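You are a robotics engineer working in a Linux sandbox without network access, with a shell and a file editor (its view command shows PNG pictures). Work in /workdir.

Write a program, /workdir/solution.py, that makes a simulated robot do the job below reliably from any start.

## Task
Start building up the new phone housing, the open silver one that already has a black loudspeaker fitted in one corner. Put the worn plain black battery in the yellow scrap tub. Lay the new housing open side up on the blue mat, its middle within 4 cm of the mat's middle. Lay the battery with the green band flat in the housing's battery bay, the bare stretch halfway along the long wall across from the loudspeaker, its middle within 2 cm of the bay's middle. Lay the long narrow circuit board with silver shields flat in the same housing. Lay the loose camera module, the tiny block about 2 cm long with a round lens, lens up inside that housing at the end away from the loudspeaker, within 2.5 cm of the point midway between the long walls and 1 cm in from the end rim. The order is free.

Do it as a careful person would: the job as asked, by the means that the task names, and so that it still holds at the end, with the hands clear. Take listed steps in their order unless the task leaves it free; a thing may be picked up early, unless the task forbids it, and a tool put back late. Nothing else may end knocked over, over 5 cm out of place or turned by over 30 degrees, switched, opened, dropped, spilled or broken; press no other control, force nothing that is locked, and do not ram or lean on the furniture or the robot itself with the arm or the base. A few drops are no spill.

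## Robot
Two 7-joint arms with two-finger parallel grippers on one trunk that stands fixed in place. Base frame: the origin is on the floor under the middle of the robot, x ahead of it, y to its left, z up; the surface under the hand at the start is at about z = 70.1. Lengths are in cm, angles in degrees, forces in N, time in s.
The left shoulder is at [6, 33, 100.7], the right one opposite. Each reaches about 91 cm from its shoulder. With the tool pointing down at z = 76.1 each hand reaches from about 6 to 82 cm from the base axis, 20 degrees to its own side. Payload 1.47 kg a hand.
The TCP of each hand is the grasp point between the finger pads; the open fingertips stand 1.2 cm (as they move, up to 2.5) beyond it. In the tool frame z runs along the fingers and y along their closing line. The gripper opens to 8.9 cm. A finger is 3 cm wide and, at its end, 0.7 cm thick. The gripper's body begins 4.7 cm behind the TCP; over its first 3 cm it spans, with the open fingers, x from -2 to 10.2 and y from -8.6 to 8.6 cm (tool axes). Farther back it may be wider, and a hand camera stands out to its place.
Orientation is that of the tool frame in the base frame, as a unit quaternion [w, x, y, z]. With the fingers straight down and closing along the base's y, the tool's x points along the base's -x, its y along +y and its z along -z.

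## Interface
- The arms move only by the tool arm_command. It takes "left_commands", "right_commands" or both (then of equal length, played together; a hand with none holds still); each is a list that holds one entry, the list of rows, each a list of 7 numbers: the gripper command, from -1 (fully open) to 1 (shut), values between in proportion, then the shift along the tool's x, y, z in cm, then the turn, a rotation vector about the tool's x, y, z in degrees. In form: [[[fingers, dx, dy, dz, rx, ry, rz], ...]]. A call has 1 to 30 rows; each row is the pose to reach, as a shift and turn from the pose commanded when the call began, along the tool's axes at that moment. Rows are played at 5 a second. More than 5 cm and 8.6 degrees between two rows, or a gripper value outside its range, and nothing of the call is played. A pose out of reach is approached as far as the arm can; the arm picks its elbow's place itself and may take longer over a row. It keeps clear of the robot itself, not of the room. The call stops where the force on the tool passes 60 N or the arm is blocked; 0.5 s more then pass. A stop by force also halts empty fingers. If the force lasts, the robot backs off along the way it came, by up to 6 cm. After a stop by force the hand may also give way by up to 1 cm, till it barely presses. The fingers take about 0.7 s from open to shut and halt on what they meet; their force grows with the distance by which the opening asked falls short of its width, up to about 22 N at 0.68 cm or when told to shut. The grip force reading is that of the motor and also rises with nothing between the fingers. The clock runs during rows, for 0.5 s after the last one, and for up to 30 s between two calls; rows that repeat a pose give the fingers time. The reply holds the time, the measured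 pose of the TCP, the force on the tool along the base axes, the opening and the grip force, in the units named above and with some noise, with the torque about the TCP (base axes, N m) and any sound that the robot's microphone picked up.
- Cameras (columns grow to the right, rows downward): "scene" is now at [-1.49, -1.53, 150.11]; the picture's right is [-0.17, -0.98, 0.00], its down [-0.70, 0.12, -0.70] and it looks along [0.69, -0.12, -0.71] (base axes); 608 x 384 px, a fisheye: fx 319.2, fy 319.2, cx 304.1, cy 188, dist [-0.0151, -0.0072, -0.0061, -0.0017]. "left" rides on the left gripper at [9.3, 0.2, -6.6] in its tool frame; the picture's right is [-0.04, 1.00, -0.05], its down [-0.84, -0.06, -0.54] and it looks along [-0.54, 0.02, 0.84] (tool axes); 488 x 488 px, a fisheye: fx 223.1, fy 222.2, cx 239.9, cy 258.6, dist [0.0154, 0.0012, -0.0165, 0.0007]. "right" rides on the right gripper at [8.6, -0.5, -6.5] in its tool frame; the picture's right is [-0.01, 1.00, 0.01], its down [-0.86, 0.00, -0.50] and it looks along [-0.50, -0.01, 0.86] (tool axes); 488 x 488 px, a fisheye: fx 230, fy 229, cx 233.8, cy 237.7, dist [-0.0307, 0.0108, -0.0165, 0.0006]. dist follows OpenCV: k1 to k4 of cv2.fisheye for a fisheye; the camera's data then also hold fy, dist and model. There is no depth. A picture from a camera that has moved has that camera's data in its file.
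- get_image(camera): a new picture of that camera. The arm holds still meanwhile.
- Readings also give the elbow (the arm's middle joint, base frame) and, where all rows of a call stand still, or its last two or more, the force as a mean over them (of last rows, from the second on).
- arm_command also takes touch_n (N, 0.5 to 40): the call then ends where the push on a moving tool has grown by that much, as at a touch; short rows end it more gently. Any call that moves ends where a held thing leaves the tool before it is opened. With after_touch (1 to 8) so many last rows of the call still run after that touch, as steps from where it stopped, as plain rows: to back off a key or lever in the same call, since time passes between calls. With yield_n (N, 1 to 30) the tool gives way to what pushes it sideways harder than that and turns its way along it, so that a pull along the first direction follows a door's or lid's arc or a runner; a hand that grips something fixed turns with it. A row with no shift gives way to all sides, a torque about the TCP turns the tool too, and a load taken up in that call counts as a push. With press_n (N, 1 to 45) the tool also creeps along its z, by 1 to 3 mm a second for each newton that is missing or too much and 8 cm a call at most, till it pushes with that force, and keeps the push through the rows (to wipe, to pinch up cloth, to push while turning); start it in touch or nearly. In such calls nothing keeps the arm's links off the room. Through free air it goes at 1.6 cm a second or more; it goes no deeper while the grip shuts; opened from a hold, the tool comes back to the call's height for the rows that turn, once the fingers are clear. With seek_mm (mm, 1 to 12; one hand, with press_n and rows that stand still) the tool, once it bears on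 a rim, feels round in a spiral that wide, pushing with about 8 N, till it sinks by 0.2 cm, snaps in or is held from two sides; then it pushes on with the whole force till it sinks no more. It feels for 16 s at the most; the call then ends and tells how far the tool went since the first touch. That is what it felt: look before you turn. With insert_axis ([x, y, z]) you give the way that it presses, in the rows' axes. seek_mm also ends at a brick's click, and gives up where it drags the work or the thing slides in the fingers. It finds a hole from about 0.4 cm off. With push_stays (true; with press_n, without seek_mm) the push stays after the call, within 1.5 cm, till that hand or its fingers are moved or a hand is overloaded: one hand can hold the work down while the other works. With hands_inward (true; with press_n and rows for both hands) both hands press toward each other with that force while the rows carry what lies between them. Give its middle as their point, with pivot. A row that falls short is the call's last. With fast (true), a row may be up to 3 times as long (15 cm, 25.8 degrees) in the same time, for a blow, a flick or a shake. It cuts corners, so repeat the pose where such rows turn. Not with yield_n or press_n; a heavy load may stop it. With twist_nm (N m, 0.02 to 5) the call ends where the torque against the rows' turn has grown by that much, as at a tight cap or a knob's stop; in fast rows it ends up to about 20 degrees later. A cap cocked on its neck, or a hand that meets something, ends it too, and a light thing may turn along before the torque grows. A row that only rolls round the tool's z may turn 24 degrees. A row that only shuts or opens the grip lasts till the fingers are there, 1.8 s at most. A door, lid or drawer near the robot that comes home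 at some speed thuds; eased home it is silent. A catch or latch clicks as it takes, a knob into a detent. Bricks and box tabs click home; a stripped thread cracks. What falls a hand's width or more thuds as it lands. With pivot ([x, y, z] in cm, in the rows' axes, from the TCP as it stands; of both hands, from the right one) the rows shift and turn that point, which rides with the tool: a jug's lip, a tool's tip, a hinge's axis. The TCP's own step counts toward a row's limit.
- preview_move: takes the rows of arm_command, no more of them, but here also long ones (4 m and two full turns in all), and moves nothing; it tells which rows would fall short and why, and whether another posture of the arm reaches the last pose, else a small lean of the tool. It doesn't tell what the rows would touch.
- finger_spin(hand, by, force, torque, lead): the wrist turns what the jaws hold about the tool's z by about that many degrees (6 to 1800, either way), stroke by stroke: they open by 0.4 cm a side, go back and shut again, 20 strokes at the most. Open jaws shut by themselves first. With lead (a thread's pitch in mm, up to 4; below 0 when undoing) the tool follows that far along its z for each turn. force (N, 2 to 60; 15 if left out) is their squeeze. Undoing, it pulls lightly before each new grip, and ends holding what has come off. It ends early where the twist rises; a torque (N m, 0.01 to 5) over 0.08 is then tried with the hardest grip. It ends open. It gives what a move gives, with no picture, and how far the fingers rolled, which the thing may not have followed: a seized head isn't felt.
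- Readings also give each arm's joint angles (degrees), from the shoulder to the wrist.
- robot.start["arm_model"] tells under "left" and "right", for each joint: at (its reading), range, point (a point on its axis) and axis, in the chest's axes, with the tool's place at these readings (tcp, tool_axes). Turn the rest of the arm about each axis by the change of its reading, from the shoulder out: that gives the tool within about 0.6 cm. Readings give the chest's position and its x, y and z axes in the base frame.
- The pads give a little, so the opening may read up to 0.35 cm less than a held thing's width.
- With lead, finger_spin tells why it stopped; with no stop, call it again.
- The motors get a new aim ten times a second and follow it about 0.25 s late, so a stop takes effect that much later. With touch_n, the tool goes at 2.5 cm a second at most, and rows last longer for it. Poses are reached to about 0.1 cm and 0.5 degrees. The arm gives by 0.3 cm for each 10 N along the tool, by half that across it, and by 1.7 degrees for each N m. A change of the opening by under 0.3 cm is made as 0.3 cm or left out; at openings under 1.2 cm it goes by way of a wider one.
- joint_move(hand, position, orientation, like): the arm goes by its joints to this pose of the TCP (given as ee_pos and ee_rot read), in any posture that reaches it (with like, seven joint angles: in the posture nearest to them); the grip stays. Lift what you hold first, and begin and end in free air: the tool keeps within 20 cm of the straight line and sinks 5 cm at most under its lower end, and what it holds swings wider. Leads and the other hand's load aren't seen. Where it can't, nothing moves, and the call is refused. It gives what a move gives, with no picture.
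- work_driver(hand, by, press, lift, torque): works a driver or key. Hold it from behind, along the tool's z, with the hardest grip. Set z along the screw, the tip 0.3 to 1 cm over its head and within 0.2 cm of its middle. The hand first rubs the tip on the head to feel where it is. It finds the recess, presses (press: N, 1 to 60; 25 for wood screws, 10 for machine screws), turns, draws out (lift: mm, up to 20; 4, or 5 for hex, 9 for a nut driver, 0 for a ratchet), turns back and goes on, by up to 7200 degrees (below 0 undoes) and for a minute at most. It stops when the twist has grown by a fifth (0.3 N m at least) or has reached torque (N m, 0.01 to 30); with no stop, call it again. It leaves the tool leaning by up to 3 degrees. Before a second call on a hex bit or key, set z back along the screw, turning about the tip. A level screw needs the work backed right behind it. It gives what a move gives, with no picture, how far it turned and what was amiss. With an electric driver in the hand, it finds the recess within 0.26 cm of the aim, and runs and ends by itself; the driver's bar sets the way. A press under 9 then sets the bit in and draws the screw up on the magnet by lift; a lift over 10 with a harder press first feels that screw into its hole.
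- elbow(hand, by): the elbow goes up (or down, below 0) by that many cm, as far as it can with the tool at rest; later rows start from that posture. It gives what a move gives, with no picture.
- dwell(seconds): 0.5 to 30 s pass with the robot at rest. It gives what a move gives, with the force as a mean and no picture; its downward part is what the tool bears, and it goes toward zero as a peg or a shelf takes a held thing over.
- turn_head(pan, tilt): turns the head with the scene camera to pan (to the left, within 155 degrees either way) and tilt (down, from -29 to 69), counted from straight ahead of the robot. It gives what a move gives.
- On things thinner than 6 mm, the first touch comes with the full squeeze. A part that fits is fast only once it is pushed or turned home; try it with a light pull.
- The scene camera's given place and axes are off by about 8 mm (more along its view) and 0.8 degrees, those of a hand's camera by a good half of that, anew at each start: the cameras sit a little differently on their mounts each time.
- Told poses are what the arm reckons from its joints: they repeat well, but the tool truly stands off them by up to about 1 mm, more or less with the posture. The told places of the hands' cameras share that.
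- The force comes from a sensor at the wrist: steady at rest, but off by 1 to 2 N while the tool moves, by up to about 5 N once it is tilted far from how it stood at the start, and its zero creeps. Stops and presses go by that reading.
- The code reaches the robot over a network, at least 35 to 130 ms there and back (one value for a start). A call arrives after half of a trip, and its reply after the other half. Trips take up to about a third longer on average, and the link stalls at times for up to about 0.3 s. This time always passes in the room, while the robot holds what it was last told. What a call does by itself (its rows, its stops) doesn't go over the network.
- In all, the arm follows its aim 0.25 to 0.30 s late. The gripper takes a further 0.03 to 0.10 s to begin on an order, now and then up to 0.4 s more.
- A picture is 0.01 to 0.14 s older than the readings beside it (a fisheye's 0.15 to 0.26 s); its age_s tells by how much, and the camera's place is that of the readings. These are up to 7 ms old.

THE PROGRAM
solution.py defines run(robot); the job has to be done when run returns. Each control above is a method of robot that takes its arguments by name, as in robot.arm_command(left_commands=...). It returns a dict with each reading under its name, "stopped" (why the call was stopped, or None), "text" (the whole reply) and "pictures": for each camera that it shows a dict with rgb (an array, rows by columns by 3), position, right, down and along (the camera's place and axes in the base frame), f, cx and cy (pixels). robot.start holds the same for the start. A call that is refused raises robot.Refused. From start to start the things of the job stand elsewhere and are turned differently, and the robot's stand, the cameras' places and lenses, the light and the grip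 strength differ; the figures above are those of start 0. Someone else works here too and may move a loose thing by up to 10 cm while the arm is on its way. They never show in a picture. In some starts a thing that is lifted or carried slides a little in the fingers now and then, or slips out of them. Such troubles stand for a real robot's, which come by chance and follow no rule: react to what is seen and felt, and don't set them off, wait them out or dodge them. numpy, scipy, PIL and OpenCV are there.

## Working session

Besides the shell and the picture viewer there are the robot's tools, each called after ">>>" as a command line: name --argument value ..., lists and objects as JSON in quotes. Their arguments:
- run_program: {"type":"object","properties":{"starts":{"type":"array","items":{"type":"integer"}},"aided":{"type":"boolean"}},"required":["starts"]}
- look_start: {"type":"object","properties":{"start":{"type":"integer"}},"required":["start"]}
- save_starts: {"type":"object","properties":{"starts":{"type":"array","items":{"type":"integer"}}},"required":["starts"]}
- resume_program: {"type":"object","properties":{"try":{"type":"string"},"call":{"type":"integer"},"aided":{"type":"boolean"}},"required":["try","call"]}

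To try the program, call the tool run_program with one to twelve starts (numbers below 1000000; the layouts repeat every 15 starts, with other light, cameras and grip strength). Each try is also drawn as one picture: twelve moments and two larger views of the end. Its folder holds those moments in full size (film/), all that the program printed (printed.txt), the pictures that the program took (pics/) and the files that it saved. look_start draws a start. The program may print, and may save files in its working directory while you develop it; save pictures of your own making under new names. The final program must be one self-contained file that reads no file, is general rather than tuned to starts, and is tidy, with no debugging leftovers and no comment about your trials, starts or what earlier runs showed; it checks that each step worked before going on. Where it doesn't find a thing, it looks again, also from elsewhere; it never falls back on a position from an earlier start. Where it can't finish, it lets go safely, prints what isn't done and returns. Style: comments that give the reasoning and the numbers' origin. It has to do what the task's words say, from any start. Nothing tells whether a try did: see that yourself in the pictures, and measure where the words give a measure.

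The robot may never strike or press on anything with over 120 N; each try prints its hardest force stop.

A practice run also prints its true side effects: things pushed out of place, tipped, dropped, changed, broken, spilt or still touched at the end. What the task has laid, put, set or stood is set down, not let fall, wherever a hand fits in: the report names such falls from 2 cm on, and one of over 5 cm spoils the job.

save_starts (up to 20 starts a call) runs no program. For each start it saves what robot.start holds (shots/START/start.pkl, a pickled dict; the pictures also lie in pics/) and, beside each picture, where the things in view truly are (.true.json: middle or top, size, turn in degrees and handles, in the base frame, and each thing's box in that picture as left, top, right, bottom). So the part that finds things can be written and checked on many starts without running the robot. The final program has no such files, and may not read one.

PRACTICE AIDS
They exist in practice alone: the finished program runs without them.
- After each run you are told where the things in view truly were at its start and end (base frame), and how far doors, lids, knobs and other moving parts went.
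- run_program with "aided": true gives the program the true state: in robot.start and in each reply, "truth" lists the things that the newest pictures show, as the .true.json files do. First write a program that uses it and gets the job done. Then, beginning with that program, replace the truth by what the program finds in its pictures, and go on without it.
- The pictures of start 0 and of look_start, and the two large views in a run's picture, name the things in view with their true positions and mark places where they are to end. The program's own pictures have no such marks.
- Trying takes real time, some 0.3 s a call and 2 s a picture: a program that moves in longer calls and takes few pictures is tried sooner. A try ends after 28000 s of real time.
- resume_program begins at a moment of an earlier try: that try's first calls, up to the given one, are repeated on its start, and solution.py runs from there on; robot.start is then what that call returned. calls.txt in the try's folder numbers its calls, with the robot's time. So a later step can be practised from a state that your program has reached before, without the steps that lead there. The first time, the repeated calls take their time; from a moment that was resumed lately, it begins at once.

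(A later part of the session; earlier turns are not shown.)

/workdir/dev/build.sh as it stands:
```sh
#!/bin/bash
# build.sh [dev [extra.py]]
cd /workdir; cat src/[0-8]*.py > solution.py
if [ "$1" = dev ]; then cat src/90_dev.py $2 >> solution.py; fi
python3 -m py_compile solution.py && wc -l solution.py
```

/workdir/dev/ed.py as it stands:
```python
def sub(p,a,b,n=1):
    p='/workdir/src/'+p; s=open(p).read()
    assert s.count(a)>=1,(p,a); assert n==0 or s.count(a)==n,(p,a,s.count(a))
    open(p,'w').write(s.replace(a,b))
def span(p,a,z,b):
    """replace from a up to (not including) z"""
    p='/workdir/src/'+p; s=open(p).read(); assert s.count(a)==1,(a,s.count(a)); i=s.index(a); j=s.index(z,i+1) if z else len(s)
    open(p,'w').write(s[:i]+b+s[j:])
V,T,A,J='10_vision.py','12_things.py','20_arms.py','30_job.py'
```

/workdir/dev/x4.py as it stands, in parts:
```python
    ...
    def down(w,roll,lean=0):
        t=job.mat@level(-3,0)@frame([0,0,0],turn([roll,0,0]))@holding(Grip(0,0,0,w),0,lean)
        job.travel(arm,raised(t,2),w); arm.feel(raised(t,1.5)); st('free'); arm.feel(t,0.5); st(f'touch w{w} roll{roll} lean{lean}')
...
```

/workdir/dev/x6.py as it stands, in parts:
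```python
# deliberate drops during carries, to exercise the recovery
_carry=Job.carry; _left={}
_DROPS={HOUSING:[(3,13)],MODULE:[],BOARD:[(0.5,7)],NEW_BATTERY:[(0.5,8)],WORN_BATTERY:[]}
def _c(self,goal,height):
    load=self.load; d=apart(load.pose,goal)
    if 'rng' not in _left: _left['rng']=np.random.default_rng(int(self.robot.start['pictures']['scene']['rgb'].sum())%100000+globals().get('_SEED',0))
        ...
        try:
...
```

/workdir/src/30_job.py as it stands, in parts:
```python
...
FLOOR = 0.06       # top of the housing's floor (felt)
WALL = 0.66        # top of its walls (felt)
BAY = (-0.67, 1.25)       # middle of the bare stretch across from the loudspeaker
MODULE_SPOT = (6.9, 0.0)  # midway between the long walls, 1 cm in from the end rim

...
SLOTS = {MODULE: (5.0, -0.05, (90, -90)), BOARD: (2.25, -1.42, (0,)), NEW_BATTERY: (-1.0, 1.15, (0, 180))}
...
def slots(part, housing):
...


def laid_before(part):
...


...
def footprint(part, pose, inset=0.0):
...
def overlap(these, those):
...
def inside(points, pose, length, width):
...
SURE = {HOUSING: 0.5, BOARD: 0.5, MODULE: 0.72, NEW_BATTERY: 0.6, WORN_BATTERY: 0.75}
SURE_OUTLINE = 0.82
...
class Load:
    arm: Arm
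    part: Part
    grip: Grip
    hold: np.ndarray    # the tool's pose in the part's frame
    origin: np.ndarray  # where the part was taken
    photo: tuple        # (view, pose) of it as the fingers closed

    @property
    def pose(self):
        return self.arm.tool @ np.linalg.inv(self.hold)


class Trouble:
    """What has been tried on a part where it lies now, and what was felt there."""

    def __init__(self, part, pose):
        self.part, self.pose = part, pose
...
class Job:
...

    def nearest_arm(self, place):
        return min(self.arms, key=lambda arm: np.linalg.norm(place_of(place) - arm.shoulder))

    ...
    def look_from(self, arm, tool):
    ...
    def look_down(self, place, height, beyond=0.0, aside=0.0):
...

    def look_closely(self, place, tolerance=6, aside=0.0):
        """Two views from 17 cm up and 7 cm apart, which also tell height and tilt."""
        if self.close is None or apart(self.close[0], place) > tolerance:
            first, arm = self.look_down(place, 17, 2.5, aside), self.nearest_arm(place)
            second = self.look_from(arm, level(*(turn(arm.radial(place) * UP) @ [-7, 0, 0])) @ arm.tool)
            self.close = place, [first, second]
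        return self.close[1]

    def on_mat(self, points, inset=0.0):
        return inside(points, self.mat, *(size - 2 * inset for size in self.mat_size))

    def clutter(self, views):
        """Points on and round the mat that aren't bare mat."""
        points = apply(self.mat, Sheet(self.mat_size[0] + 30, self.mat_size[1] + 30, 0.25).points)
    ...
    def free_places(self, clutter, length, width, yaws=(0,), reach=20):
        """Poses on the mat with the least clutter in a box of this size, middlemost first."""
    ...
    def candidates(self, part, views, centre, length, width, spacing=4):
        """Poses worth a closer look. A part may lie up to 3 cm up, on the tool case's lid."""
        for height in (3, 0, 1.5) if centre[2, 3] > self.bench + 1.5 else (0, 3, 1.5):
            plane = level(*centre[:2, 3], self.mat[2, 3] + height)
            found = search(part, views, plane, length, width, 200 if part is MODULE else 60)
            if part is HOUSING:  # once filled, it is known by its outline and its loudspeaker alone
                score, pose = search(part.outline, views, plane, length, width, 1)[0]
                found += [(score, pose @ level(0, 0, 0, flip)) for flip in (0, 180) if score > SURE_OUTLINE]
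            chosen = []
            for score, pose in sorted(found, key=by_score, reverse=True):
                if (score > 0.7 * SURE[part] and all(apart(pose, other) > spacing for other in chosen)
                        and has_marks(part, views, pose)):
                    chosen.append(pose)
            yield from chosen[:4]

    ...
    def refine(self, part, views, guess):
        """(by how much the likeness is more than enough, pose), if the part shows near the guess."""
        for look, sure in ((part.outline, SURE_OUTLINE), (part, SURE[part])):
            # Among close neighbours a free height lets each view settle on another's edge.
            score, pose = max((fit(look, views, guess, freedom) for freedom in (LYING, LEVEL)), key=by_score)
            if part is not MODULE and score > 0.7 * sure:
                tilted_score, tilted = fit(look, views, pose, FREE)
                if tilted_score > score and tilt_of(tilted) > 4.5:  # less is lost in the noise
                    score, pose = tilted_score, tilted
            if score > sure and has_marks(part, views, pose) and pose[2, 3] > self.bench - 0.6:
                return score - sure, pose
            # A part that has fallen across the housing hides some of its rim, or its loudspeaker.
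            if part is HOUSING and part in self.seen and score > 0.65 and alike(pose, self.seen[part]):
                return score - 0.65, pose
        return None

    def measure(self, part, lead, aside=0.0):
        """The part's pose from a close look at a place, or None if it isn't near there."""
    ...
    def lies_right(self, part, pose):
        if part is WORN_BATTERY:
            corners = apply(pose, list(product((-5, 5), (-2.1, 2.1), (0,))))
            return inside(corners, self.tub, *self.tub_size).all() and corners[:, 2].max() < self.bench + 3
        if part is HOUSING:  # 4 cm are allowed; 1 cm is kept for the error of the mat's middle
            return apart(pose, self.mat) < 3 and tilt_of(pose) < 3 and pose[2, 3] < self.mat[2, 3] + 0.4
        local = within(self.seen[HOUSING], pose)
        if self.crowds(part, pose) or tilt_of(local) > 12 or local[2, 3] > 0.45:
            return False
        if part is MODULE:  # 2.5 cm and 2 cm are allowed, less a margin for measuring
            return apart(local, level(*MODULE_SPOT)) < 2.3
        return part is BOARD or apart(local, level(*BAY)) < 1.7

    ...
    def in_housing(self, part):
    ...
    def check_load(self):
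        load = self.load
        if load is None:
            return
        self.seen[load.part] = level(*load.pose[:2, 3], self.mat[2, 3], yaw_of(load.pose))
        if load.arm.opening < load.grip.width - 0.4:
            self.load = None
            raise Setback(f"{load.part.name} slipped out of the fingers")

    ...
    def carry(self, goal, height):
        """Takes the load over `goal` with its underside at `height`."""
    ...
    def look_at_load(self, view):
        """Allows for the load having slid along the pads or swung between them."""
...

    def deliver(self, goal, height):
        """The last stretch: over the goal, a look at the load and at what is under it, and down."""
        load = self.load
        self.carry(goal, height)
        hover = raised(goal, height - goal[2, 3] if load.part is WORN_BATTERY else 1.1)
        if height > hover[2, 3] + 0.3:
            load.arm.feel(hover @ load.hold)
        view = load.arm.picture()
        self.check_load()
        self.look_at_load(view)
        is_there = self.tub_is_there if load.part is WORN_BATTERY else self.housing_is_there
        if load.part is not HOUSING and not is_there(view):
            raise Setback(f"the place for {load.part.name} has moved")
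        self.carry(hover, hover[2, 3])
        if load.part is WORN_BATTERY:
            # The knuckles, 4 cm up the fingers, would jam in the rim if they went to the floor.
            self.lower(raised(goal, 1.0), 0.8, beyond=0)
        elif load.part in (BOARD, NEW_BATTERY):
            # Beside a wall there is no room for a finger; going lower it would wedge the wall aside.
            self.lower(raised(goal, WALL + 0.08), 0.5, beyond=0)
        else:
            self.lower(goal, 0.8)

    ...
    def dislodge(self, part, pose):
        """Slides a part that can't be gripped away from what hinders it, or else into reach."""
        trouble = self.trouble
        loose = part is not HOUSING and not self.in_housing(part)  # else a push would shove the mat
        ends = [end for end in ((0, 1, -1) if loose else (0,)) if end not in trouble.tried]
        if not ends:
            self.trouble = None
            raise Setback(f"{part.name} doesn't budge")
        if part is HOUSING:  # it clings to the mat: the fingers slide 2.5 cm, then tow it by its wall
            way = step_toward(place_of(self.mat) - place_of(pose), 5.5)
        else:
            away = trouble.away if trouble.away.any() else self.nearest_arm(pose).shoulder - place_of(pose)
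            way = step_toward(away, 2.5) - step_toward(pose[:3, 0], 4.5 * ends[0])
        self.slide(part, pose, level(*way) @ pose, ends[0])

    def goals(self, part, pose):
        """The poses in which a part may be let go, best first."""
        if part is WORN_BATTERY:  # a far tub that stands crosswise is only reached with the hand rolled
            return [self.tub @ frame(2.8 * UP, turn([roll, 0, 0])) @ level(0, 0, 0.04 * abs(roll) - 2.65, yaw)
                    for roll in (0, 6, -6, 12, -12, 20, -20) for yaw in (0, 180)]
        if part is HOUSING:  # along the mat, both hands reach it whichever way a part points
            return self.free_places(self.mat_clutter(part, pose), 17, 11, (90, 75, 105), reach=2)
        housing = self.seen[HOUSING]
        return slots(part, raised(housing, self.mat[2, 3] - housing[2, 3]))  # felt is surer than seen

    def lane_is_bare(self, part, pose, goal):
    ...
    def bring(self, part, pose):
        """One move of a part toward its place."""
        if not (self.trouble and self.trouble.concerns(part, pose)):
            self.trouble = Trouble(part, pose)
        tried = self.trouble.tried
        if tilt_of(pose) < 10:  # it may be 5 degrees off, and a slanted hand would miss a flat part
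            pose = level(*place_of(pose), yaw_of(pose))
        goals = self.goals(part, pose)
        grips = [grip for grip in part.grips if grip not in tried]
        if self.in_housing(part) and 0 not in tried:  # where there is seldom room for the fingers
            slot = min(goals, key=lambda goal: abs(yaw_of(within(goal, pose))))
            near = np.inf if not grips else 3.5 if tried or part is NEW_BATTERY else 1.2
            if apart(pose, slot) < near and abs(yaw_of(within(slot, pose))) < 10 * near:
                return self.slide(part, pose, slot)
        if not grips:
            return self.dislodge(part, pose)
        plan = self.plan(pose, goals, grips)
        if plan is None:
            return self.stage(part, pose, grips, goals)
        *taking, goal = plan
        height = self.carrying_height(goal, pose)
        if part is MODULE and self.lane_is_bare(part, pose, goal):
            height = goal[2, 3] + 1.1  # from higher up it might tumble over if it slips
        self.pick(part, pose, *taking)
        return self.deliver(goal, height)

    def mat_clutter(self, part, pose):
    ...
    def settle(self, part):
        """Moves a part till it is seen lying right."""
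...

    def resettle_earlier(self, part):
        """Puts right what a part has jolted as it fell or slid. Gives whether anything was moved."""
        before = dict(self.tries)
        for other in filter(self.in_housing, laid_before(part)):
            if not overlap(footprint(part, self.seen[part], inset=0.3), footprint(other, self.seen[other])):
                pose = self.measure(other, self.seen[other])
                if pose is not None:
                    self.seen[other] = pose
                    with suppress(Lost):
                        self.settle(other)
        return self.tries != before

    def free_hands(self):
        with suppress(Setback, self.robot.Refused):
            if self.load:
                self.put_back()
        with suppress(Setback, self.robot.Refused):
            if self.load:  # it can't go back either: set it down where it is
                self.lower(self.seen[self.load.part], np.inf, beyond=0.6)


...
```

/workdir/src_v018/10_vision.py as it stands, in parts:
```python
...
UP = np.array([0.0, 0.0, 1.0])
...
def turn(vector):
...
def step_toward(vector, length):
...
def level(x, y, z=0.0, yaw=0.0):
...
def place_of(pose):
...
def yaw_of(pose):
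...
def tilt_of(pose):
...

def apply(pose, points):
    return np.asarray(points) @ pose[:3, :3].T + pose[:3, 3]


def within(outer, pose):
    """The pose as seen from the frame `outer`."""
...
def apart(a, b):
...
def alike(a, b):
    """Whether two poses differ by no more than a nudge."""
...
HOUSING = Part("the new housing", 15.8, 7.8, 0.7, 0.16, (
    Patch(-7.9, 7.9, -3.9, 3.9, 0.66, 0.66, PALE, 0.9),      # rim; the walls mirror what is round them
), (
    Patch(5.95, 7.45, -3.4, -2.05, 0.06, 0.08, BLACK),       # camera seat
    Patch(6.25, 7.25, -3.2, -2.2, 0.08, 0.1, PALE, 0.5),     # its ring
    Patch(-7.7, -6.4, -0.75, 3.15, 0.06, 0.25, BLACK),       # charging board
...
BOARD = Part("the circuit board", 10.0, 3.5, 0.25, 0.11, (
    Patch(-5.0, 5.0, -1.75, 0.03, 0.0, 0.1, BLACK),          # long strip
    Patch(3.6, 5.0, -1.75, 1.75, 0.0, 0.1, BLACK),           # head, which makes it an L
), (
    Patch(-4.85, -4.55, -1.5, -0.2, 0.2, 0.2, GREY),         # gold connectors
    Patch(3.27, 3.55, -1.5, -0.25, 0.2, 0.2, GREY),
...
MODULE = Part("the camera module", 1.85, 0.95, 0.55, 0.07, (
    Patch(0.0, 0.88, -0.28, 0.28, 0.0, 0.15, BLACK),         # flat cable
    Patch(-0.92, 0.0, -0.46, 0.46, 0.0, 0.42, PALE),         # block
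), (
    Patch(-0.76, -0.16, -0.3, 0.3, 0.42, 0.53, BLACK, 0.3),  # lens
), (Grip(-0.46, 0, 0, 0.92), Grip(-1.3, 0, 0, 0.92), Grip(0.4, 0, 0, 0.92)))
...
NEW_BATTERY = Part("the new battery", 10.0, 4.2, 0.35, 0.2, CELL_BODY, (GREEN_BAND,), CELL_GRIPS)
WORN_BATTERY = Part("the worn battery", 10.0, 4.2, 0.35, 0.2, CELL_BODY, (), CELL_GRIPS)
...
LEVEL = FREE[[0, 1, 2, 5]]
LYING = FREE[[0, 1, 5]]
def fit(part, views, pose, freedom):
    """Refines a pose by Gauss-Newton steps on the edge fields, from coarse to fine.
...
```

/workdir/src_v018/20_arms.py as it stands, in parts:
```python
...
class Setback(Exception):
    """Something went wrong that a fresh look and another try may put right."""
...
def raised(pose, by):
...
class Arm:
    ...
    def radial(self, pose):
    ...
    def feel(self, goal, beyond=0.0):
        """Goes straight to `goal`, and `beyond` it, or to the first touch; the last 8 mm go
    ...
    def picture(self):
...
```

```bash
cd /workdir/dev && cat > e19.py <<'EOF'
from ed import *
span(J,'    def look_closely(','    def on_mat(','''    def look_closely(self, place, tolerance=6, aside=0.0):
        """Three views from 17 cm up and 7 cm apart, which also tell height and tilt. They form
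        a triangle, since an edge that runs along the step between two views shows no depth."""
        if self.close is None or apart(self.close[0], place) > tolerance:
            views, arm = [self.look_down(place, 17, 2.5, aside)], self.nearest_arm(place)
            first, axes = arm.tool, turn(arm.radial(place) * UP)
            matward = np.copysign(7, (place_of(self.mat) - place_of(place)) @ axes[:, 1])
            for step in ([-3.5, matward, 0], [-7, 0, 0]):
                views.append(self.look_from(arm, level(*(axes @ step)) @ first))
            self.close = place, views
        return self.close[1]

''')
sub(J,'''        for look, sure in ((part.outline, SURE_OUTLINE), (part, SURE[part])):
            # Among close neighbours a free height lets each view settle on another's edge.
            score, pose = max((fit(look, views, guess, freedom) for freedom in (LYING, LEVEL)), key=by_score)
''','''        for look, sure in ((part.outline, SURE_OUTLINE), (part, SURE[part])):
            # Among close neighbours a free height lets each view settle on another's edge.
            score, pose = max((fit(look, views, levelled(guess), freedom) for freedom in (LYING, LEVEL)), key=by_score)
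''')
sub(V,'''def apply(pose, points):''','''def levelled(pose):
    return level(*place_of(pose), yaw_of(pose))


def apply(pose, points):''')
sub(J,"            pose = level(*place_of(pose), yaw_of(pose))\n","            pose = levelled(pose)\n")
sub(J,'''            return apart(pose, self.mat) < 3 and tilt_of(pose) < 3 and pose[2, 3] < self.mat[2, 3] + 0.4
        local = within(self.seen[HOUSING], pose)
''','''            return apart(pose, self.mat) < 3 and tilt_of(pose) < 3
        local = within(self.housing, pose)
''')
sub(J,'''    def nearest_arm(self, place):''','''    @property
    def housing(self):
        """The housing once it lies on the mat, whose felt height is surer than a seen one."""
        return self.grounded(self.seen[HOUSING])

    def grounded(self, pose):
        return level(*pose[:2, 3], self.mat[2, 3], yaw_of(pose))

    def nearest_arm(self, place):''')
sub(J,"self.seen[load.part] = level(*load.pose[:2, 3], self.mat[2, 3], yaw_of(load.pose))","self.seen[load.part] = self.grounded(load.pose)")
sub(J,'''        housing = self.seen[HOUSING]
        return slots(part, raised(housing, self.mat[2, 3] - housing[2, 3]))  # felt is surer than seen
''','''        return slots(part, self.housing)
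''')
sub(J,'''        if part is HOUSING:  # along the mat, both hands reach it whichever way a part points
            return self.free_places(self.mat_clutter(part, pose), 17, 11, (90, 75, 105), reach=2)
''','''        if part is HOUSING:
            # Along the mat, both hands reach it whichever way a part points. Its bay faces the
            # parts beyond the mat, so the battery needn't pass over the board.
            return self.free_places(self.mat_clutter(part, pose), 17, 11, (-90, -75, -105), reach=2)
''')
span(J,'    def resettle_earlier(','    def free_hands(','''    def resettle_earlier(self, part):
        """Puts right what a part has jolted as it fell or slid. Gives whether anything was moved."""
        before = dict(self.tries)
        for other in filter(self.seen.__contains__, laid_before(part)):
            pose = self.measure(other, self.seen[other])
            if pose is None:
                continue
            self.seen[other] = pose
            pinned = overlap(footprint(part, self.seen[part], inset=0.3), footprint(other, pose))
            if not pinned or any(alike(self.seen[part], slot) for slot in slots(part, self.housing)):
                with suppress(Lost):
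                    self.settle(other)
        return self.tries != before

''')
span(J,'    def deliver(','        if load.part is WORN_BATTERY:\n            # The knuckles','''    def approach(self, goal):
        """Where a load is brought down low. A long part that slips onto a wall from high up may
        turn over, so it comes down beside the housing and crosses the wall just above it."""
        load = self.load
        if load.part not in (BOARD, NEW_BATTERY):
            return goal
        now, end = (within(self.housing, pose)[1, 3] for pose in (load.pose, goal))
        beside = np.copysign((HOUSING.width + load.part.width) / 2 + 1.5, now)
        return level(*(self.housing[:3, 1] * (beside - end))) @ goal if abs(now) > abs(beside) else goal

    def deliver(self, goal, height):
        """The last stretch: near the goal, a look at the load and at its place, and down."""
        load, near = self.load, self.approach(goal)
        self.carry(near, height)
        low = height if load.part is WORN_BATTERY else goal[2, 3] + SKIM
        if height > low + 0.3 and load.arm.feel(raised(near, SKIM) @ load.hold) > 0.3:
            low = load.pose[2, 3] + 0.5
        view = load.arm.picture()
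        self.check_load()
        self.look_at_load(view)
        is_there = self.tub_is_there if load.part is WORN_BATTERY else self.housing_is_there
        if load.part is not HOUSING and not is_there(view):
            raise Setback(f"the place for {load.part.name} has moved")
        self.carry(goal, low)
''')
sub(J,'''WALL = 0.66        # top of its walls (felt)
''','''WALL = 0.66        # top of its walls (felt)
SKIM = 1.2         # the height at which a part clears the walls even if it droops by 6 degrees
''')
sub(J,'''        if part is MODULE and self.lane_is_bare(part, pose, goal):
            height = goal[2, 3] + 1.1  # from higher up it might tumble over if it slips
''','''        if self.in_housing(part):
            height = max(pose[2, 3], goal[2, 3]) + SKIM + 0.09 * tilt_of(pose)  # an end is 5 cm out
        elif part is MODULE and self.lane_is_bare(part, pose, goal):
            height = goal[2, 3] + SKIM  # from higher up it might tumble over if it slips
''')
sub(J,"way = step_toward(away, 2.5) - step_toward(pose[:3, 0], 4.5 * ends[0])",
      "aside = part.grips[0].width / 2 if ends[0] else 2.5  # farther, the fingers would slip off an end\n            way = step_toward(away, aside) - step_toward(pose[:3, 0], 4.5 * ends[0])")
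EOF
python3 e19.py && cd .. && dev/build.sh dev dev/x6.py && grep -n "seen\[HOUSING\]" src/30_job.py
```

```text
1605 solution.py
123:        return self.grounded(self.seen[HOUSING])
343:        housing, covered = self.seen[HOUSING], footprint(part, pose, inset=0.08)
353:        return part in SLOTS and part in self.seen and inside(place_of(self.seen[part]), self.seen[HOUSING],
457:        score, now = fit(HOUSING.outline, [view], self.seen[HOUSING], LYING)
458:        return score > 0.6 and apart(now, self.seen[HOUSING]) < 0.4
564:        return np.sum(in_lane & ~inside(clutter, self.seen[HOUSING], 17.5, 9.5)) < 8
```

```bash
cd /workdir/dev && python3 - <<'EOF'
from ed import *
sub(J,"housing, covered = self.seen[HOUSING], footprint","housing, covered = self.housing, footprint")
sub(J,'''        return part in SLOTS and part in self.seen and inside(place_of(self.seen[part]), self.seen[HOUSING],
                                                              HOUSING.length, HOUSING.width)
''','''        return (part in SLOTS and part in self.seen
                and inside(place_of(self.seen[part]), self.housing, HOUSING.length, HOUSING.width))
''')
sub(J,"fit(HOUSING.outline, [view], self.seen[HOUSING], LYING)","fit(HOUSING.outline, [view], self.housing, LYING)")
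sub(J,"apart(now, self.seen[HOUSING]) < 0.4","apart(now, self.housing) < 0.4")
sub(J,"~inside(clutter, self.seen[HOUSING], 17.5, 9.5)","~inside(clutter, self.housing, 17.5, 9.5)")
EOF
cd .. && dev/build.sh dev
```

```text
1588 solution.py
```

>>> run_program --starts '[139,142,144,145,146,149]' --aided true

```text
start 139: the program ran to its end; ended at 462 s after 313 calls; force stops 0; side effects: none; picture: runs/019_start139/film.png
truly, at the start (base frame, cm): worn phone battery middle [50.9, -8.4, 71.2], turned 65.0 degrees; scrap tub top [68.8, -34.9, 71.1], turned 79.0 degrees; new phone housing middle [45.9, 21.5, 74.2], turned -87.0 degrees; blue silicone mat middle [49.6, 4.0, 71.0], turned -98.0 degrees; new phone battery middle [73.9, -11.7, 70.9], turned -103.0 degrees; new housing battery bay top [45.2, 22.7, 74.0], turned -87.0 degrees; logic board middle [72.1, 0.3, 70.9], turned -138.0 degrees; camera module middle [62.8, 11.2, 71.3], turned -82.0 degrees; new housing bracket seat top [52.6, 22.2, 74.0], turned -87.0 degrees; tool case lid middle [47.0, 20.8, 73.7], turned to -0.0 degrees (shut 0.0, open 178.0); new loudspeaker middle [63.3, 17.5, 71.2], turned -7.0 degrees; teal screwdriver middle [49.0, 21.5, 71.9], turned -78.0 degrees; yellow scrap tub middle [68.8, -34.9, 72.9], turned 79.0 degrees; small red and white brush middle [50.6, 17.1, 71.6], turned 92.0 degrees; clear tool case middle [47.0, 20.9, 72.1], turned -88.0 degrees; faceted silver screwdriver middle [47.8, 19.6, 71.8], turned -82.0 degrees
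truly, at the end (base frame, cm): worn phone battery middle [68.8, -34.9, 71.3], turned 79.0 degrees; scrap tub top [68.8, -34.9, 71.1], turned 79.0 degrees; new phone housing middle [49.3, 3.9, 71.4], turned -173.0 degrees; blue silicone mat middle [49.6, 4.0, 71.0], turned -98.0 degrees; new phone battery middle [50.3, 5.1, 71.3], turned 7.0 degrees; new housing battery bay top [50.5, 4.7, 71.1], turned -173.0 degrees; logic board middle [48.0, 1.6, 71.4], turned -173.0 degrees; camera module middle [49.8, -1.1, 71.4], turned -83.0 degrees; new housing bracket seat top [50.6, -2.8, 71.1], turned -173.0 degrees; ribbed driver swivel cap middle [43.4, 21.3, 71.9], turned to -0.0 degrees (shut 0.0, open 360.0); tool case lid middle [47.1, 20.7, 73.7], turned to -0.0 degrees (shut 0.0, open 178.0); teal driver swivel cap middle [43.0, 20.0, 71.8], turned to -0.0 degrees (shut 0.0, open 360.0); faceted driver swivel cap middle [41.7, 18.6, 71.8], turned to -0.0 degrees (shut 0.0, open 360.0); pale green cable tie middle [46.6, 31.6, 68.0], turned 131.0 degrees; ribbed silver screwdriver middle [49.5, 22.8, 71.9], turned -77.0 degrees; tweezer leg middle [37.2, -16.0, 71.6], turned to -0.0 degrees (shut 0.0, open 3.0)
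truly, parts that move: tool case lid turns from 0 (shut) to 178 (open) degrees: -0 at the start, -0 to -0 on the way, -0 at the end; teal driver swivel cap turns from 0 (shut) to 360 (open) degrees: -0 at the start, -0 to -0 on the way, -0 at the end; faceted driver swivel cap turns from 0 (shut) to 360 (open) degrees: 0 at the start, 0 to 0 on the way, -0 at the end; tweezer leg turns from 0 (shut) to 3 (open) degrees: -0 at the start, -0 to -0 on the way, -0 at the end; blue ringed driver swivel cap turns from 0 (shut) to 360 (open) degrees: 0 at the start, 0 to 0 on the way, 0 at the end; black ringed driver swivel cap turns from 0 (shut) to 360 (open) degrees: -0 at the start, -0 to -0 on the way, -0 at the end; extractor rotor turns from 0 (shut) to 360 (open) degrees: -0 at the start, -0 to -0 on the way, -0 at the end; clear drawer slides from -42 (shut) to 130 (open) mm: 0 at the start, 0 to 0 on the way, 0 at the end
Done: all five parts were seen in their places.

start 142: the program ran to its end; ended at 477 s after 338 calls; force stops 0; side effects: none; picture: runs/019_start142/film.png
truly, at the start (base frame, cm): worn phone battery middle [55.0, 0.7, 70.8], turned 83.0 degrees; new phone housing middle [46.3, 28.8, 73.8], turned -77.0 degrees; blue silicone mat middle [52.2, 12.8, 70.6], turned -89.0 degrees; new phone battery middle [78.9, 4.2, 70.5], turned -93.0 degrees; new housing battery bay top [45.4, 29.9, 73.5], turned -77.0 degrees; logic board middle [77.9, 15.3, 70.5], turned 128.0 degrees; camera module middle [64.0, 21.0, 70.9], turned -56.0 degrees; new housing bracket seat top [52.8, 30.6, 73.6], turned -77.0 degrees; brass screwdriver with a blue ring middle [50.6, -5.6, 71.3], turned -75.0 degrees; blue ringed driver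 swivel cap middle [44.6, -7.2, 71.3], turned to 0.0 degrees (shut 0.0, open 360.0); tweezer leg middle [42.8, -8.7, 71.2], turned to -0.0 degrees (shut 0.0, open 3.0); curved tweezers middle [43.7, -8.8, 70.8], turned -23.0 degrees; cracked loudspeaker middle [41.6, 25.3, 73.7], turned -77.0 degrees; tool case lid middle [47.5, 28.3, 73.2], turned to -0.0 degrees (shut 0.0, open 178.0); new charging board middle [39.2, 28.2, 73.7], turned -77.0 degrees; faceted silver screwdriver middle [48.5, 27.2, 71.4], turned -73.0 degrees
truly, at the end (base frame, cm): worn phone battery middle [78.3, -28.6, 70.9], turned 8.0 degrees; scrap tub top [78.0, -28.7, 70.7], turned 9.0 degrees; new phone housing middle [52.1, 12.9, 70.9], turned -165.0 degrees; blue silicone mat middle [52.2, 12.8, 70.6], turned -89.0 degrees; new phone battery middle [52.9, 14.3, 70.9], turned -165.0 degrees; new housing battery bay top [53.2, 13.8, 70.7], turned -165.0 degrees; logic board middle [51.2, 10.3, 71.0], turned -165.0 degrees; camera module middle [53.2, 8.0, 71.0], turned -75.0 degrees; new housing bracket seat top [54.2, 6.4, 70.7], turned -165.0 degrees; tool case lid middle [47.5, 28.2, 73.2], turned to -0.0 degrees (shut 0.0, open 178.0); ribbed driver swivel cap middle [43.8, 28.3, 71.4], turned to 0.0 degrees (shut 0.0, open 360.0); teal driver swivel cap middle [43.6, 26.9, 71.4], turned to -0.0 degrees (shut 0.0, open 360.0); faceted driver swivel cap middle [42.6, 25.3, 71.4], turned to 0.0 degrees (shut 0.0, open 360.0); ribbed silver screwdriver middle [49.6, 30.6, 71.5], turned -68.0 degrees; clear tool case middle [47.5, 28.2, 71.7], turned -79.0 degrees; teal screwdriver middle [49.4, 29.2, 71.4], turned -69.0 degrees
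truly, parts that move: blue ringed driver swivel cap turns from 0 (shut) to 360 (open) degrees: 0 at the start, 0 to 0 on the way, 0 at the end; tweezer leg turns from 0 (shut) to 3 (open) degrees: -0 at the start, -0 to -0 on the way, -0 at the end; tool case lid turns from 0 (shut) to 178 (open) degrees: -0 at the start, -0 to -0 on the way, -0 at the end; faceted driver swivel cap turns from 0 (shut) to 360 (open) degrees: 0 at the start, 0 to 0 on the way, 0 at the end; teal driver swivel cap turns from 0 (shut) to 360 (open) degrees: -0 at the start, -0 to -0 on the way, -0 at the end; black ringed driver swivel cap turns from 0 (shut) to 360 (open) degrees: -0 at the start, -0 to -0 on the way, -0 at the end; clear drawer slides from -42 (shut) to 130 (open) mm: 0 at the start, 0 to 0 on the way, 0 at the end; extractor rotor turns from 0 (shut) to 360 (open) degrees: -0 at the start, -0 to -0 on the way, -0 at the end
Done: all five parts were seen in their places.

start 144: the program ran to its end; ended at 439 s after 314 calls; force stops 0; side effects: none; picture: runs/019_start144/film.png
truly, at the start (base frame, cm): worn phone battery middle [49.9, 6.8, 71.4], turned -116.0 degrees; scrap tub top [66.3, -18.0, 71.4], turned 158.0 degrees; new phone housing middle [40.1, 34.8, 74.4], turned -77.0 degrees; blue silicone mat middle [46.5, 18.9, 71.2], turned -87.0 degrees; new phone battery middle [69.9, 2.7, 71.2], turned -87.0 degrees; new housing battery bay top [39.3, 36.0, 74.2], turned -77.0 degrees; logic board middle [71.6, 9.4, 71.1], turned 103.0 degrees; camera module middle [58.2, 28.6, 71.5], turned -51.0 degrees; new housing bracket seat top [46.7, 36.8, 74.2], turned -77.0 degrees; brass screwdriver with a blue ring middle [45.7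, 0.4, 72.0], turned -73.0 degrees; blue ringed driver swivel cap middle [39.7, -1.4, 72.0], turned to 0.0 degrees (shut 0.0, open 360.0); cable bracket middle [58.9, 6.7, 71.4], turned -74.0 degrees; tool case lid middle [41.4, 34.4, 73.9], turned to -0.0 degrees (shut 0.0, open 178.0); tweezer leg middle [38.1, -3.0, 71.8], turned to -0.0 degrees (shut 0.0, open 3.0); curved tweezers middle [39.0, -3.0, 71.5], turned -20.0 degrees; bamboo probe stick middle [45.3, 32.0, 71.7], turned 103.0 degrees
truly, at the end (base frame, cm): worn phone battery middle [66.3, -18.1, 71.6], turned -23.0 degrees; scrap tub top [66.3, -18.0, 71.4], turned 158.0 degrees; new phone housing middle [46.4, 18.9, 71.6], turned -162.0 degrees; blue silicone mat middle [46.6, 18.9, 71.2], turned -87.0 degrees; new phone battery middle [47.1, 20.2, 71.5], turned -162.0 degrees; new housing battery bay top [47.4, 19.9, 71.4], turned -162.0 degrees; logic board middle [45.6, 16.2, 71.6], turned -161.0 degrees; camera module middle [47.8, 14.1, 71.6], turned -72.0 degrees; new housing bracket seat top [48.9, 12.6, 71.4], turned -162.0 degrees; tool case lid middle [41.5, 34.2, 73.9], turned to -0.0 degrees (shut 0.0, open 178.0); ribbed driver swivel cap middle [37.8, 34.3, 72.1], turned to 0.0 degrees (shut 0.0, open 360.0); teal driver swivel cap middle [37.5, 32.9, 72.1], turned to -0.0 degrees (shut 0.0, open 360.0); faceted driver swivel cap middle [36.6, 31.3, 72.0], turned to -0.0 degrees (shut 0.0, open 360.0); clear tool case middle [41.5, 34.3, 72.3], turned -78.0 degrees; ribbed silver screwdriver middle [43.5, 36.7, 72.1], turned -68.0 degrees; teal screwdriver middle [43.3, 35.2, 72.1], turned -68.0 degrees
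truly, parts that move: blue ringed driver swivel cap turns from 0 (shut) to 360 (open) degrees: 0 at the start, 0 to 0 on the way, 0 at the end; tool case lid turns from 0 (shut) to 178 (open) degrees: -0 at the start, -0 to -0 on the way, -0 at the end; tweezer leg turns from 0 (shut) to 3 (open) degrees: -0 at the start, -0 to -0 on the way, -0 at the end; faceted driver swivel cap turns from 0 (shut) to 360 (open) degrees: 0 at the start, 0 to 0 on the way, -0 at the end; black ringed driver swivel cap turns from 0 (shut) to 360 (open) degrees: -0 at the start, -0 to 0.1 on the way, 0.1 at the end; clear drawer slides from -42 (shut) to 130 (open) mm: 0 at the start, 0 to 0 on the way, 0 at the end; teal driver swivel cap turns from 0 (shut) to 360 (open) degrees: -0 at the start, -0 to -0 on the way, -0 at the end; ribbed driver swivel cap turns from 0 (shut) to 360 (open) degrees: 0 at the start, 0 to 0 on the way, 0 at the end
Done: all five parts were seen in their places.

start 145: the program ran to its end; ended at 13 s after 5 calls; force stops 0; side effects: none; picture: runs/019_start145/film.png
truly, at the start (base frame, cm): worn phone battery middle [55.2, -8.8, 71.3], turned -93.0 degrees; scrap tub top [73.7, -31.9, 71.3], turned 69.0 degrees; new phone housing middle [49.8, 21.8, 74.3], turned -89.0 degrees; blue silicone mat middle [53.3, 3.6, 71.1], turned -97.0 degrees; new phone battery middle [76.8, -6.9, 71.1], turned -82.0 degrees; new housing battery bay top [49.1, 23.1, 74.1], turned -89.0 degrees; logic board middle [76.2, 0.5, 71.0], turned -133.0 degrees; camera module middle [66.1, 10.4, 71.4], turned 99.0 degrees; new housing bracket seat top [56.5, 22.3, 74.1], turned -89.0 degrees; brass screwdriver with a blue ring middle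 [49.3, -14.4, 71.8], turned -83.0 degrees; blue ringed driver swivel cap middle [43.1, -15.2, 71.8], turned to 0.0 degrees (shut 0.0, open 360.0); cable bracket middle [63.5, -10.5, 71.3], turned -84.0 degrees; tweezer leg middle [41.2, -16.6, 71.7], turned to -0.0 degrees (shut 0.0, open 3.0); curved tweezers middle [42.1, -16.7, 71.4], turned -30.0 degrees; vibration motor middle [65.0, -1.5, 71.3], turned -86.0 degrees; new charging board middle [42.7, 22.7, 74.3], turned -89.0 degrees
truly, at the end (base frame, cm): worn phone battery middle [55.2, -8.8, 71.3], turned -93.0 degrees; scrap tub top [73.7, -31.9, 71.3], turned 69.0 degrees; new phone housing middle [49.8, 21.8, 74.3], turned -89.0 degrees; blue silicone mat middle [53.3, 3.6, 71.1], turned -97.0 degrees; new phone battery middle [76.8, -6.9, 71.1], turned -82.0 degrees; new housing battery bay top [49.1, 23.1, 74.1], turned -89.0 degrees; logic board middle [76.2, 0.5, 71.0], turned -133.0 degrees; new housing bracket seat top [56.5, 22.3, 74.1], turned -89.0 degrees; new charging board middle [42.7, 22.7, 74.3], turned -89.0 degrees; cracked loudspeaker middle [44.5, 19.4, 74.2], turned -89.0 degrees; teal driver swivel cap middle [46.7, 20.6, 72.0], turned to -0.0 degrees (shut 0.0, open 360.0); tool case lid middle [50.9, 21.0, 73.8], turned to -0.0 degrees (shut 0.0, open 178.0); faceted driver swivel cap middle [45.4, 19.3, 71.9], turned to 0.0 degrees (shut 0.0, open 360.0); tweezer leg middle [41.2, -16.6, 71.7], turned to -0.0 degrees (shut 0.0, open 3.0); curved tweezers middle [42.1, -16.7, 71.4], turned -30.0 degrees; pale green cable tie middle [49.8, 31.1, 68.1], turned 132.0 degrees
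truly, parts that move: blue ringed driver swivel cap turns from 0 (shut) to 360 (open) degrees: 0 at the start, 0 to 0 on the way, 0 at the end; tweezer leg turns from 0 (shut) to 3 (open) degrees: -0 at the start, -0 to -0 on the way, -0 at the end; tool case lid turns from 0 (shut) to 178 (open) degrees: -0 at the start, -0 to -0 on the way, -0 at the end; faceted driver swivel cap turns from 0 (shut) to 360 (open) degrees: 0 at the start, 0 to 0 on the way, 0 at the end; teal driver swivel cap turns from 0 (shut) to 360 (open) degrees: -0 at the start, -0 to -0 on the way, -0 at the end
Stopping: it found no way there; nothing moved
Not done: putting the worn battery in the scrap tub (not begun)
Not done: laying the new housing on the mat (not begun)
Not done: laying the camera module in the housing (not begun)
Not done: laying the circuit board in the housing (not begun)
Not done: laying the new battery in its bay (not begun)

start 146: the program ran to its end; ended at 451 s after 301 calls; force stops 0; side effects: none; picture: runs/019_start146/film.png
truly, at the start (base frame, cm): worn phone battery middle [52.0, -0.1, 71.0], turned -80.0 degrees; scrap tub top [64.0, -25.3, 71.0], turned 12.0 degrees; new phone housing middle [40.7, 26.8, 74.0], turned -77.0 degrees; blue silicone mat middle [48.1, 11.5, 70.8], turned -86.0 degrees; new phone battery middle [74.9, 4.1, 70.8], turned -61.0 degrees; new housing battery bay top [39.8, 27.9, 73.8], turned -77.0 degrees; logic board middle [73.6, -4.2, 70.7], turned 139.0 degrees; camera module middle [60.0, 20.9, 71.1], turned 105.0 degrees; new housing bracket seat top [47.2, 28.7, 73.8], turned -77.0 degrees; brass screwdriver with a blue ring middle [47.5, -7.0, 71.5], turned -72.0 degrees; blue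 ringed driver swivel cap middle [41.6, -8.9, 71.5], turned to 0.0 degrees (shut 0.0, open 360.0); tweezer leg middle [39.9, -10.6, 71.4], turned to -0.0 degrees (shut 0.0, open 3.0); curved tweezers middle [40.8, -10.6, 71.1], turned -19.0 degrees; cable bracket middle [60.7, -0.6, 71.0], turned -73.0 degrees; black ringed driver swivel cap middle [35.2, 8.2, 71.6], turned to -0.0 degrees (shut 0.0, open 360.0); tool case lid middle [41.9, 26.3, 73.5], turned to -0.0 degrees (shut 0.0, open 178.0)
truly, at the end (base frame, cm): worn phone battery middle [63.9, -25.3, 71.2], turned -168.0 degrees; scrap tub top [64.0, -25.3, 71.0], turned 12.0 degrees; new phone housing middle [47.3, 11.3, 71.2], turned -160.0 degrees; blue silicone mat middle [48.1, 11.5, 70.8], turned -86.0 degrees; new phone battery middle [48.0, 12.7, 71.1], turned -160.0 degrees; new housing battery bay top [48.3, 12.3, 70.9], turned -160.0 degrees; logic board middle [46.6, 8.7, 71.2], turned -161.0 degrees; camera module middle [48.9, 6.6, 71.2], turned 110.0 degrees; new housing bracket seat top [50.0, 5.0, 70.9], turned -160.0 degrees; tool case lid middle [42.0, 26.2, 73.5], turned to -0.0 degrees (shut 0.0, open 178.0); ribbed driver swivel cap middle [38.3, 26.3, 71.7], turned to 0.0 degrees (shut 0.0, open 360.0); teal driver swivel cap middle [38.1, 24.9, 71.7], turned to -0.0 degrees (shut 0.0, open 360.0); ribbed silver screwdriver middle [44.1, 28.6, 71.7], turned -68.0 degrees; faceted driver swivel cap middle [37.1, 23.3, 71.6], turned to 0.0 degrees (shut 0.0, open 360.0); teal screwdriver middle [43.9, 27.2, 71.7], turned -68.0 degrees; clear tool case middle [42.0, 26.3, 71.9], turned -78.0 degrees
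truly, parts that move: blue ringed driver swivel cap turns from 0 (shut) to 360 (open) degrees: 0 at the start, 0 to 0 on the way, 0 at the end; tweezer leg turns from 0 (shut) to 3 (open) degrees: -0 at the start, -0 to -0 on the way, -0 at the end; black ringed driver swivel cap turns from 0 (shut) to 360 (open) degrees: -0 at the start, -0 to -0 on the way, -0 at the end; tool case lid turns from 0 (shut) to 178 (open) degrees: -0 at the start, -0 to -0 on the way, -0 at the end; faceted driver swivel cap turns from 0 (shut) to 360 (open) degrees: 0 at the start, 0 to 0 on the way, 0 at the end; clear drawer slides from -42 (shut) to 130 (open) mm: 0 at the start, 0 to 0 on the way, 0 at the end; teal driver swivel cap turns from 0 (shut) to 360 (open) degrees: -0 at the start, -0 to -0 on the way, -0 at the end; ribbed driver swivel cap turns from 0 (shut) to 360 (open) degrees: 0 at the start, 0 to 0 on the way, 0 at the end
Done: all five parts were seen in their places.

start 149: the program ran to its end; ended at 449 s after 313 calls; force stops 0; side effects: none; picture: runs/019_start149/film.png
truly, at the start (base frame, cm): worn phone battery middle [50.7, -5.8, 70.7], turned 96.0 degrees; scrap tub top [63.4, -30.4, 70.7], turned -179.0 degrees; new phone housing middle [42.3, 22.6, 73.7], turned -84.0 degrees; blue silicone mat middle [47.8, 6.5, 70.5], turned -93.0 degrees; new phone battery middle [70.9, -12.8, 70.4], turned -78.0 degrees; new housing battery bay top [41.6, 23.8, 73.5], turned -84.0 degrees; logic board middle [67.4, -2.4, 70.4], turned -176.0 degrees; new housing bracket seat top [49.1, 23.7, 73.5], turned -84.0 degrees; tool case lid middle [43.5, 22.0, 73.2], turned to -0.0 degrees (shut 0.0, open 178.0); new charging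 board middle [35.3, 22.8, 73.6], turned -84.0 degrees; cracked loudspeaker middle [37.3, 19.7, 73.6], turned -84.0 degrees; clear tool case middle [43.5, 22.0, 71.6], turned -85.0 degrees; faceted silver screwdriver middle [44.4, 20.8, 71.3], turned -79.0 degrees; bamboo probe stick middle [47.1, 19.2, 71.0], turned 97.0 degrees; small red and white brush middle [47.3, 18.4, 71.1], turned 95.0 degrees; faceted driver swivel cap middle [38.3, 19.6, 71.3], turned to 0.0 degrees (shut 0.0, open 360.0)
truly, at the end (base frame, cm): worn phone battery middle [63.2, -30.4, 70.8], turned -180.0 degrees; scrap tub top [63.4, -30.4, 70.7], turned -179.0 degrees; new phone housing middle [47.6, 6.4, 70.9], turned -168.0 degrees; blue silicone mat middle [47.8, 6.5, 70.5], turned -93.0 degrees; new phone battery middle [48.5, 7.5, 70.8], turned 12.0 degrees; new housing battery bay top [48.8, 7.2, 70.6], turned -168.0 degrees; logic board middle [46.5, 3.9, 70.9], turned -168.0 degrees; camera module middle [48.5, 1.4, 70.9], turned -78.0 degrees; new housing bracket seat top [49.4, -0.2, 70.6], turned -168.0 degrees; tool case lid middle [43.5, 21.9, 73.2], turned to -0.0 degrees (shut 0.0, open 178.0); ribbed driver swivel cap middle [39.8, 22.4, 71.4], turned to 0.0 degrees (shut 0.0, open 360.0); teal driver swivel cap middle [39.4, 21.1, 71.3], turned to -0.0 degrees (shut 0.0, open 360.0); ribbed silver screwdriver middle [45.8, 24.1, 71.4], turned -74.0 degrees; faceted driver swivel cap middle [38.3, 19.6, 71.3], turned to 0.0 degrees (shut 0.0, open 360.0); pale green cable tie middle [42.6, 33.7, 67.5], turned 135.0 degrees; teal screwdriver middle [45.5, 22.7, 71.4], turned -75.0 degrees
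truly, parts that move: tool case lid turns from 0 (shut) to 178 (open) degrees: -0 at the start, -0 to -0 on the way, -0 at the end; faceted driver swivel cap turns from 0 (shut) to 360 (open) degrees: 0 at the start, 0 to 0 on the way, 0 at the end; blue ringed driver swivel cap turns from 0 (shut) to 360 (open) degrees: 0 at the start, 0 to 0 on the way, 0 at the end; tweezer leg turns from 0 (shut) to 3 (open) degrees: -0 at the start, -0 to -0 on the way, -0 at the end; clear drawer slides from -42 (shut) to 130 (open) mm: 0 at the start, 0 to 0 on the way, 0 at the end; black ringed driver swivel cap turns from 0 (shut) to 360 (open) degrees: -0 at the start, -0 to -0 on the way, -0 at the end; teal driver swivel cap turns from 0 (shut) to 360 (open) degrees: -0 at the start, -0 to -0 on the way, -0 at the end; ribbed driver swivel cap turns from 0 (shut) to 360 (open) degrees: 0 at the start, 0 to 0 on the way, 0 at the end
Done: all five parts were seen in their places.
```

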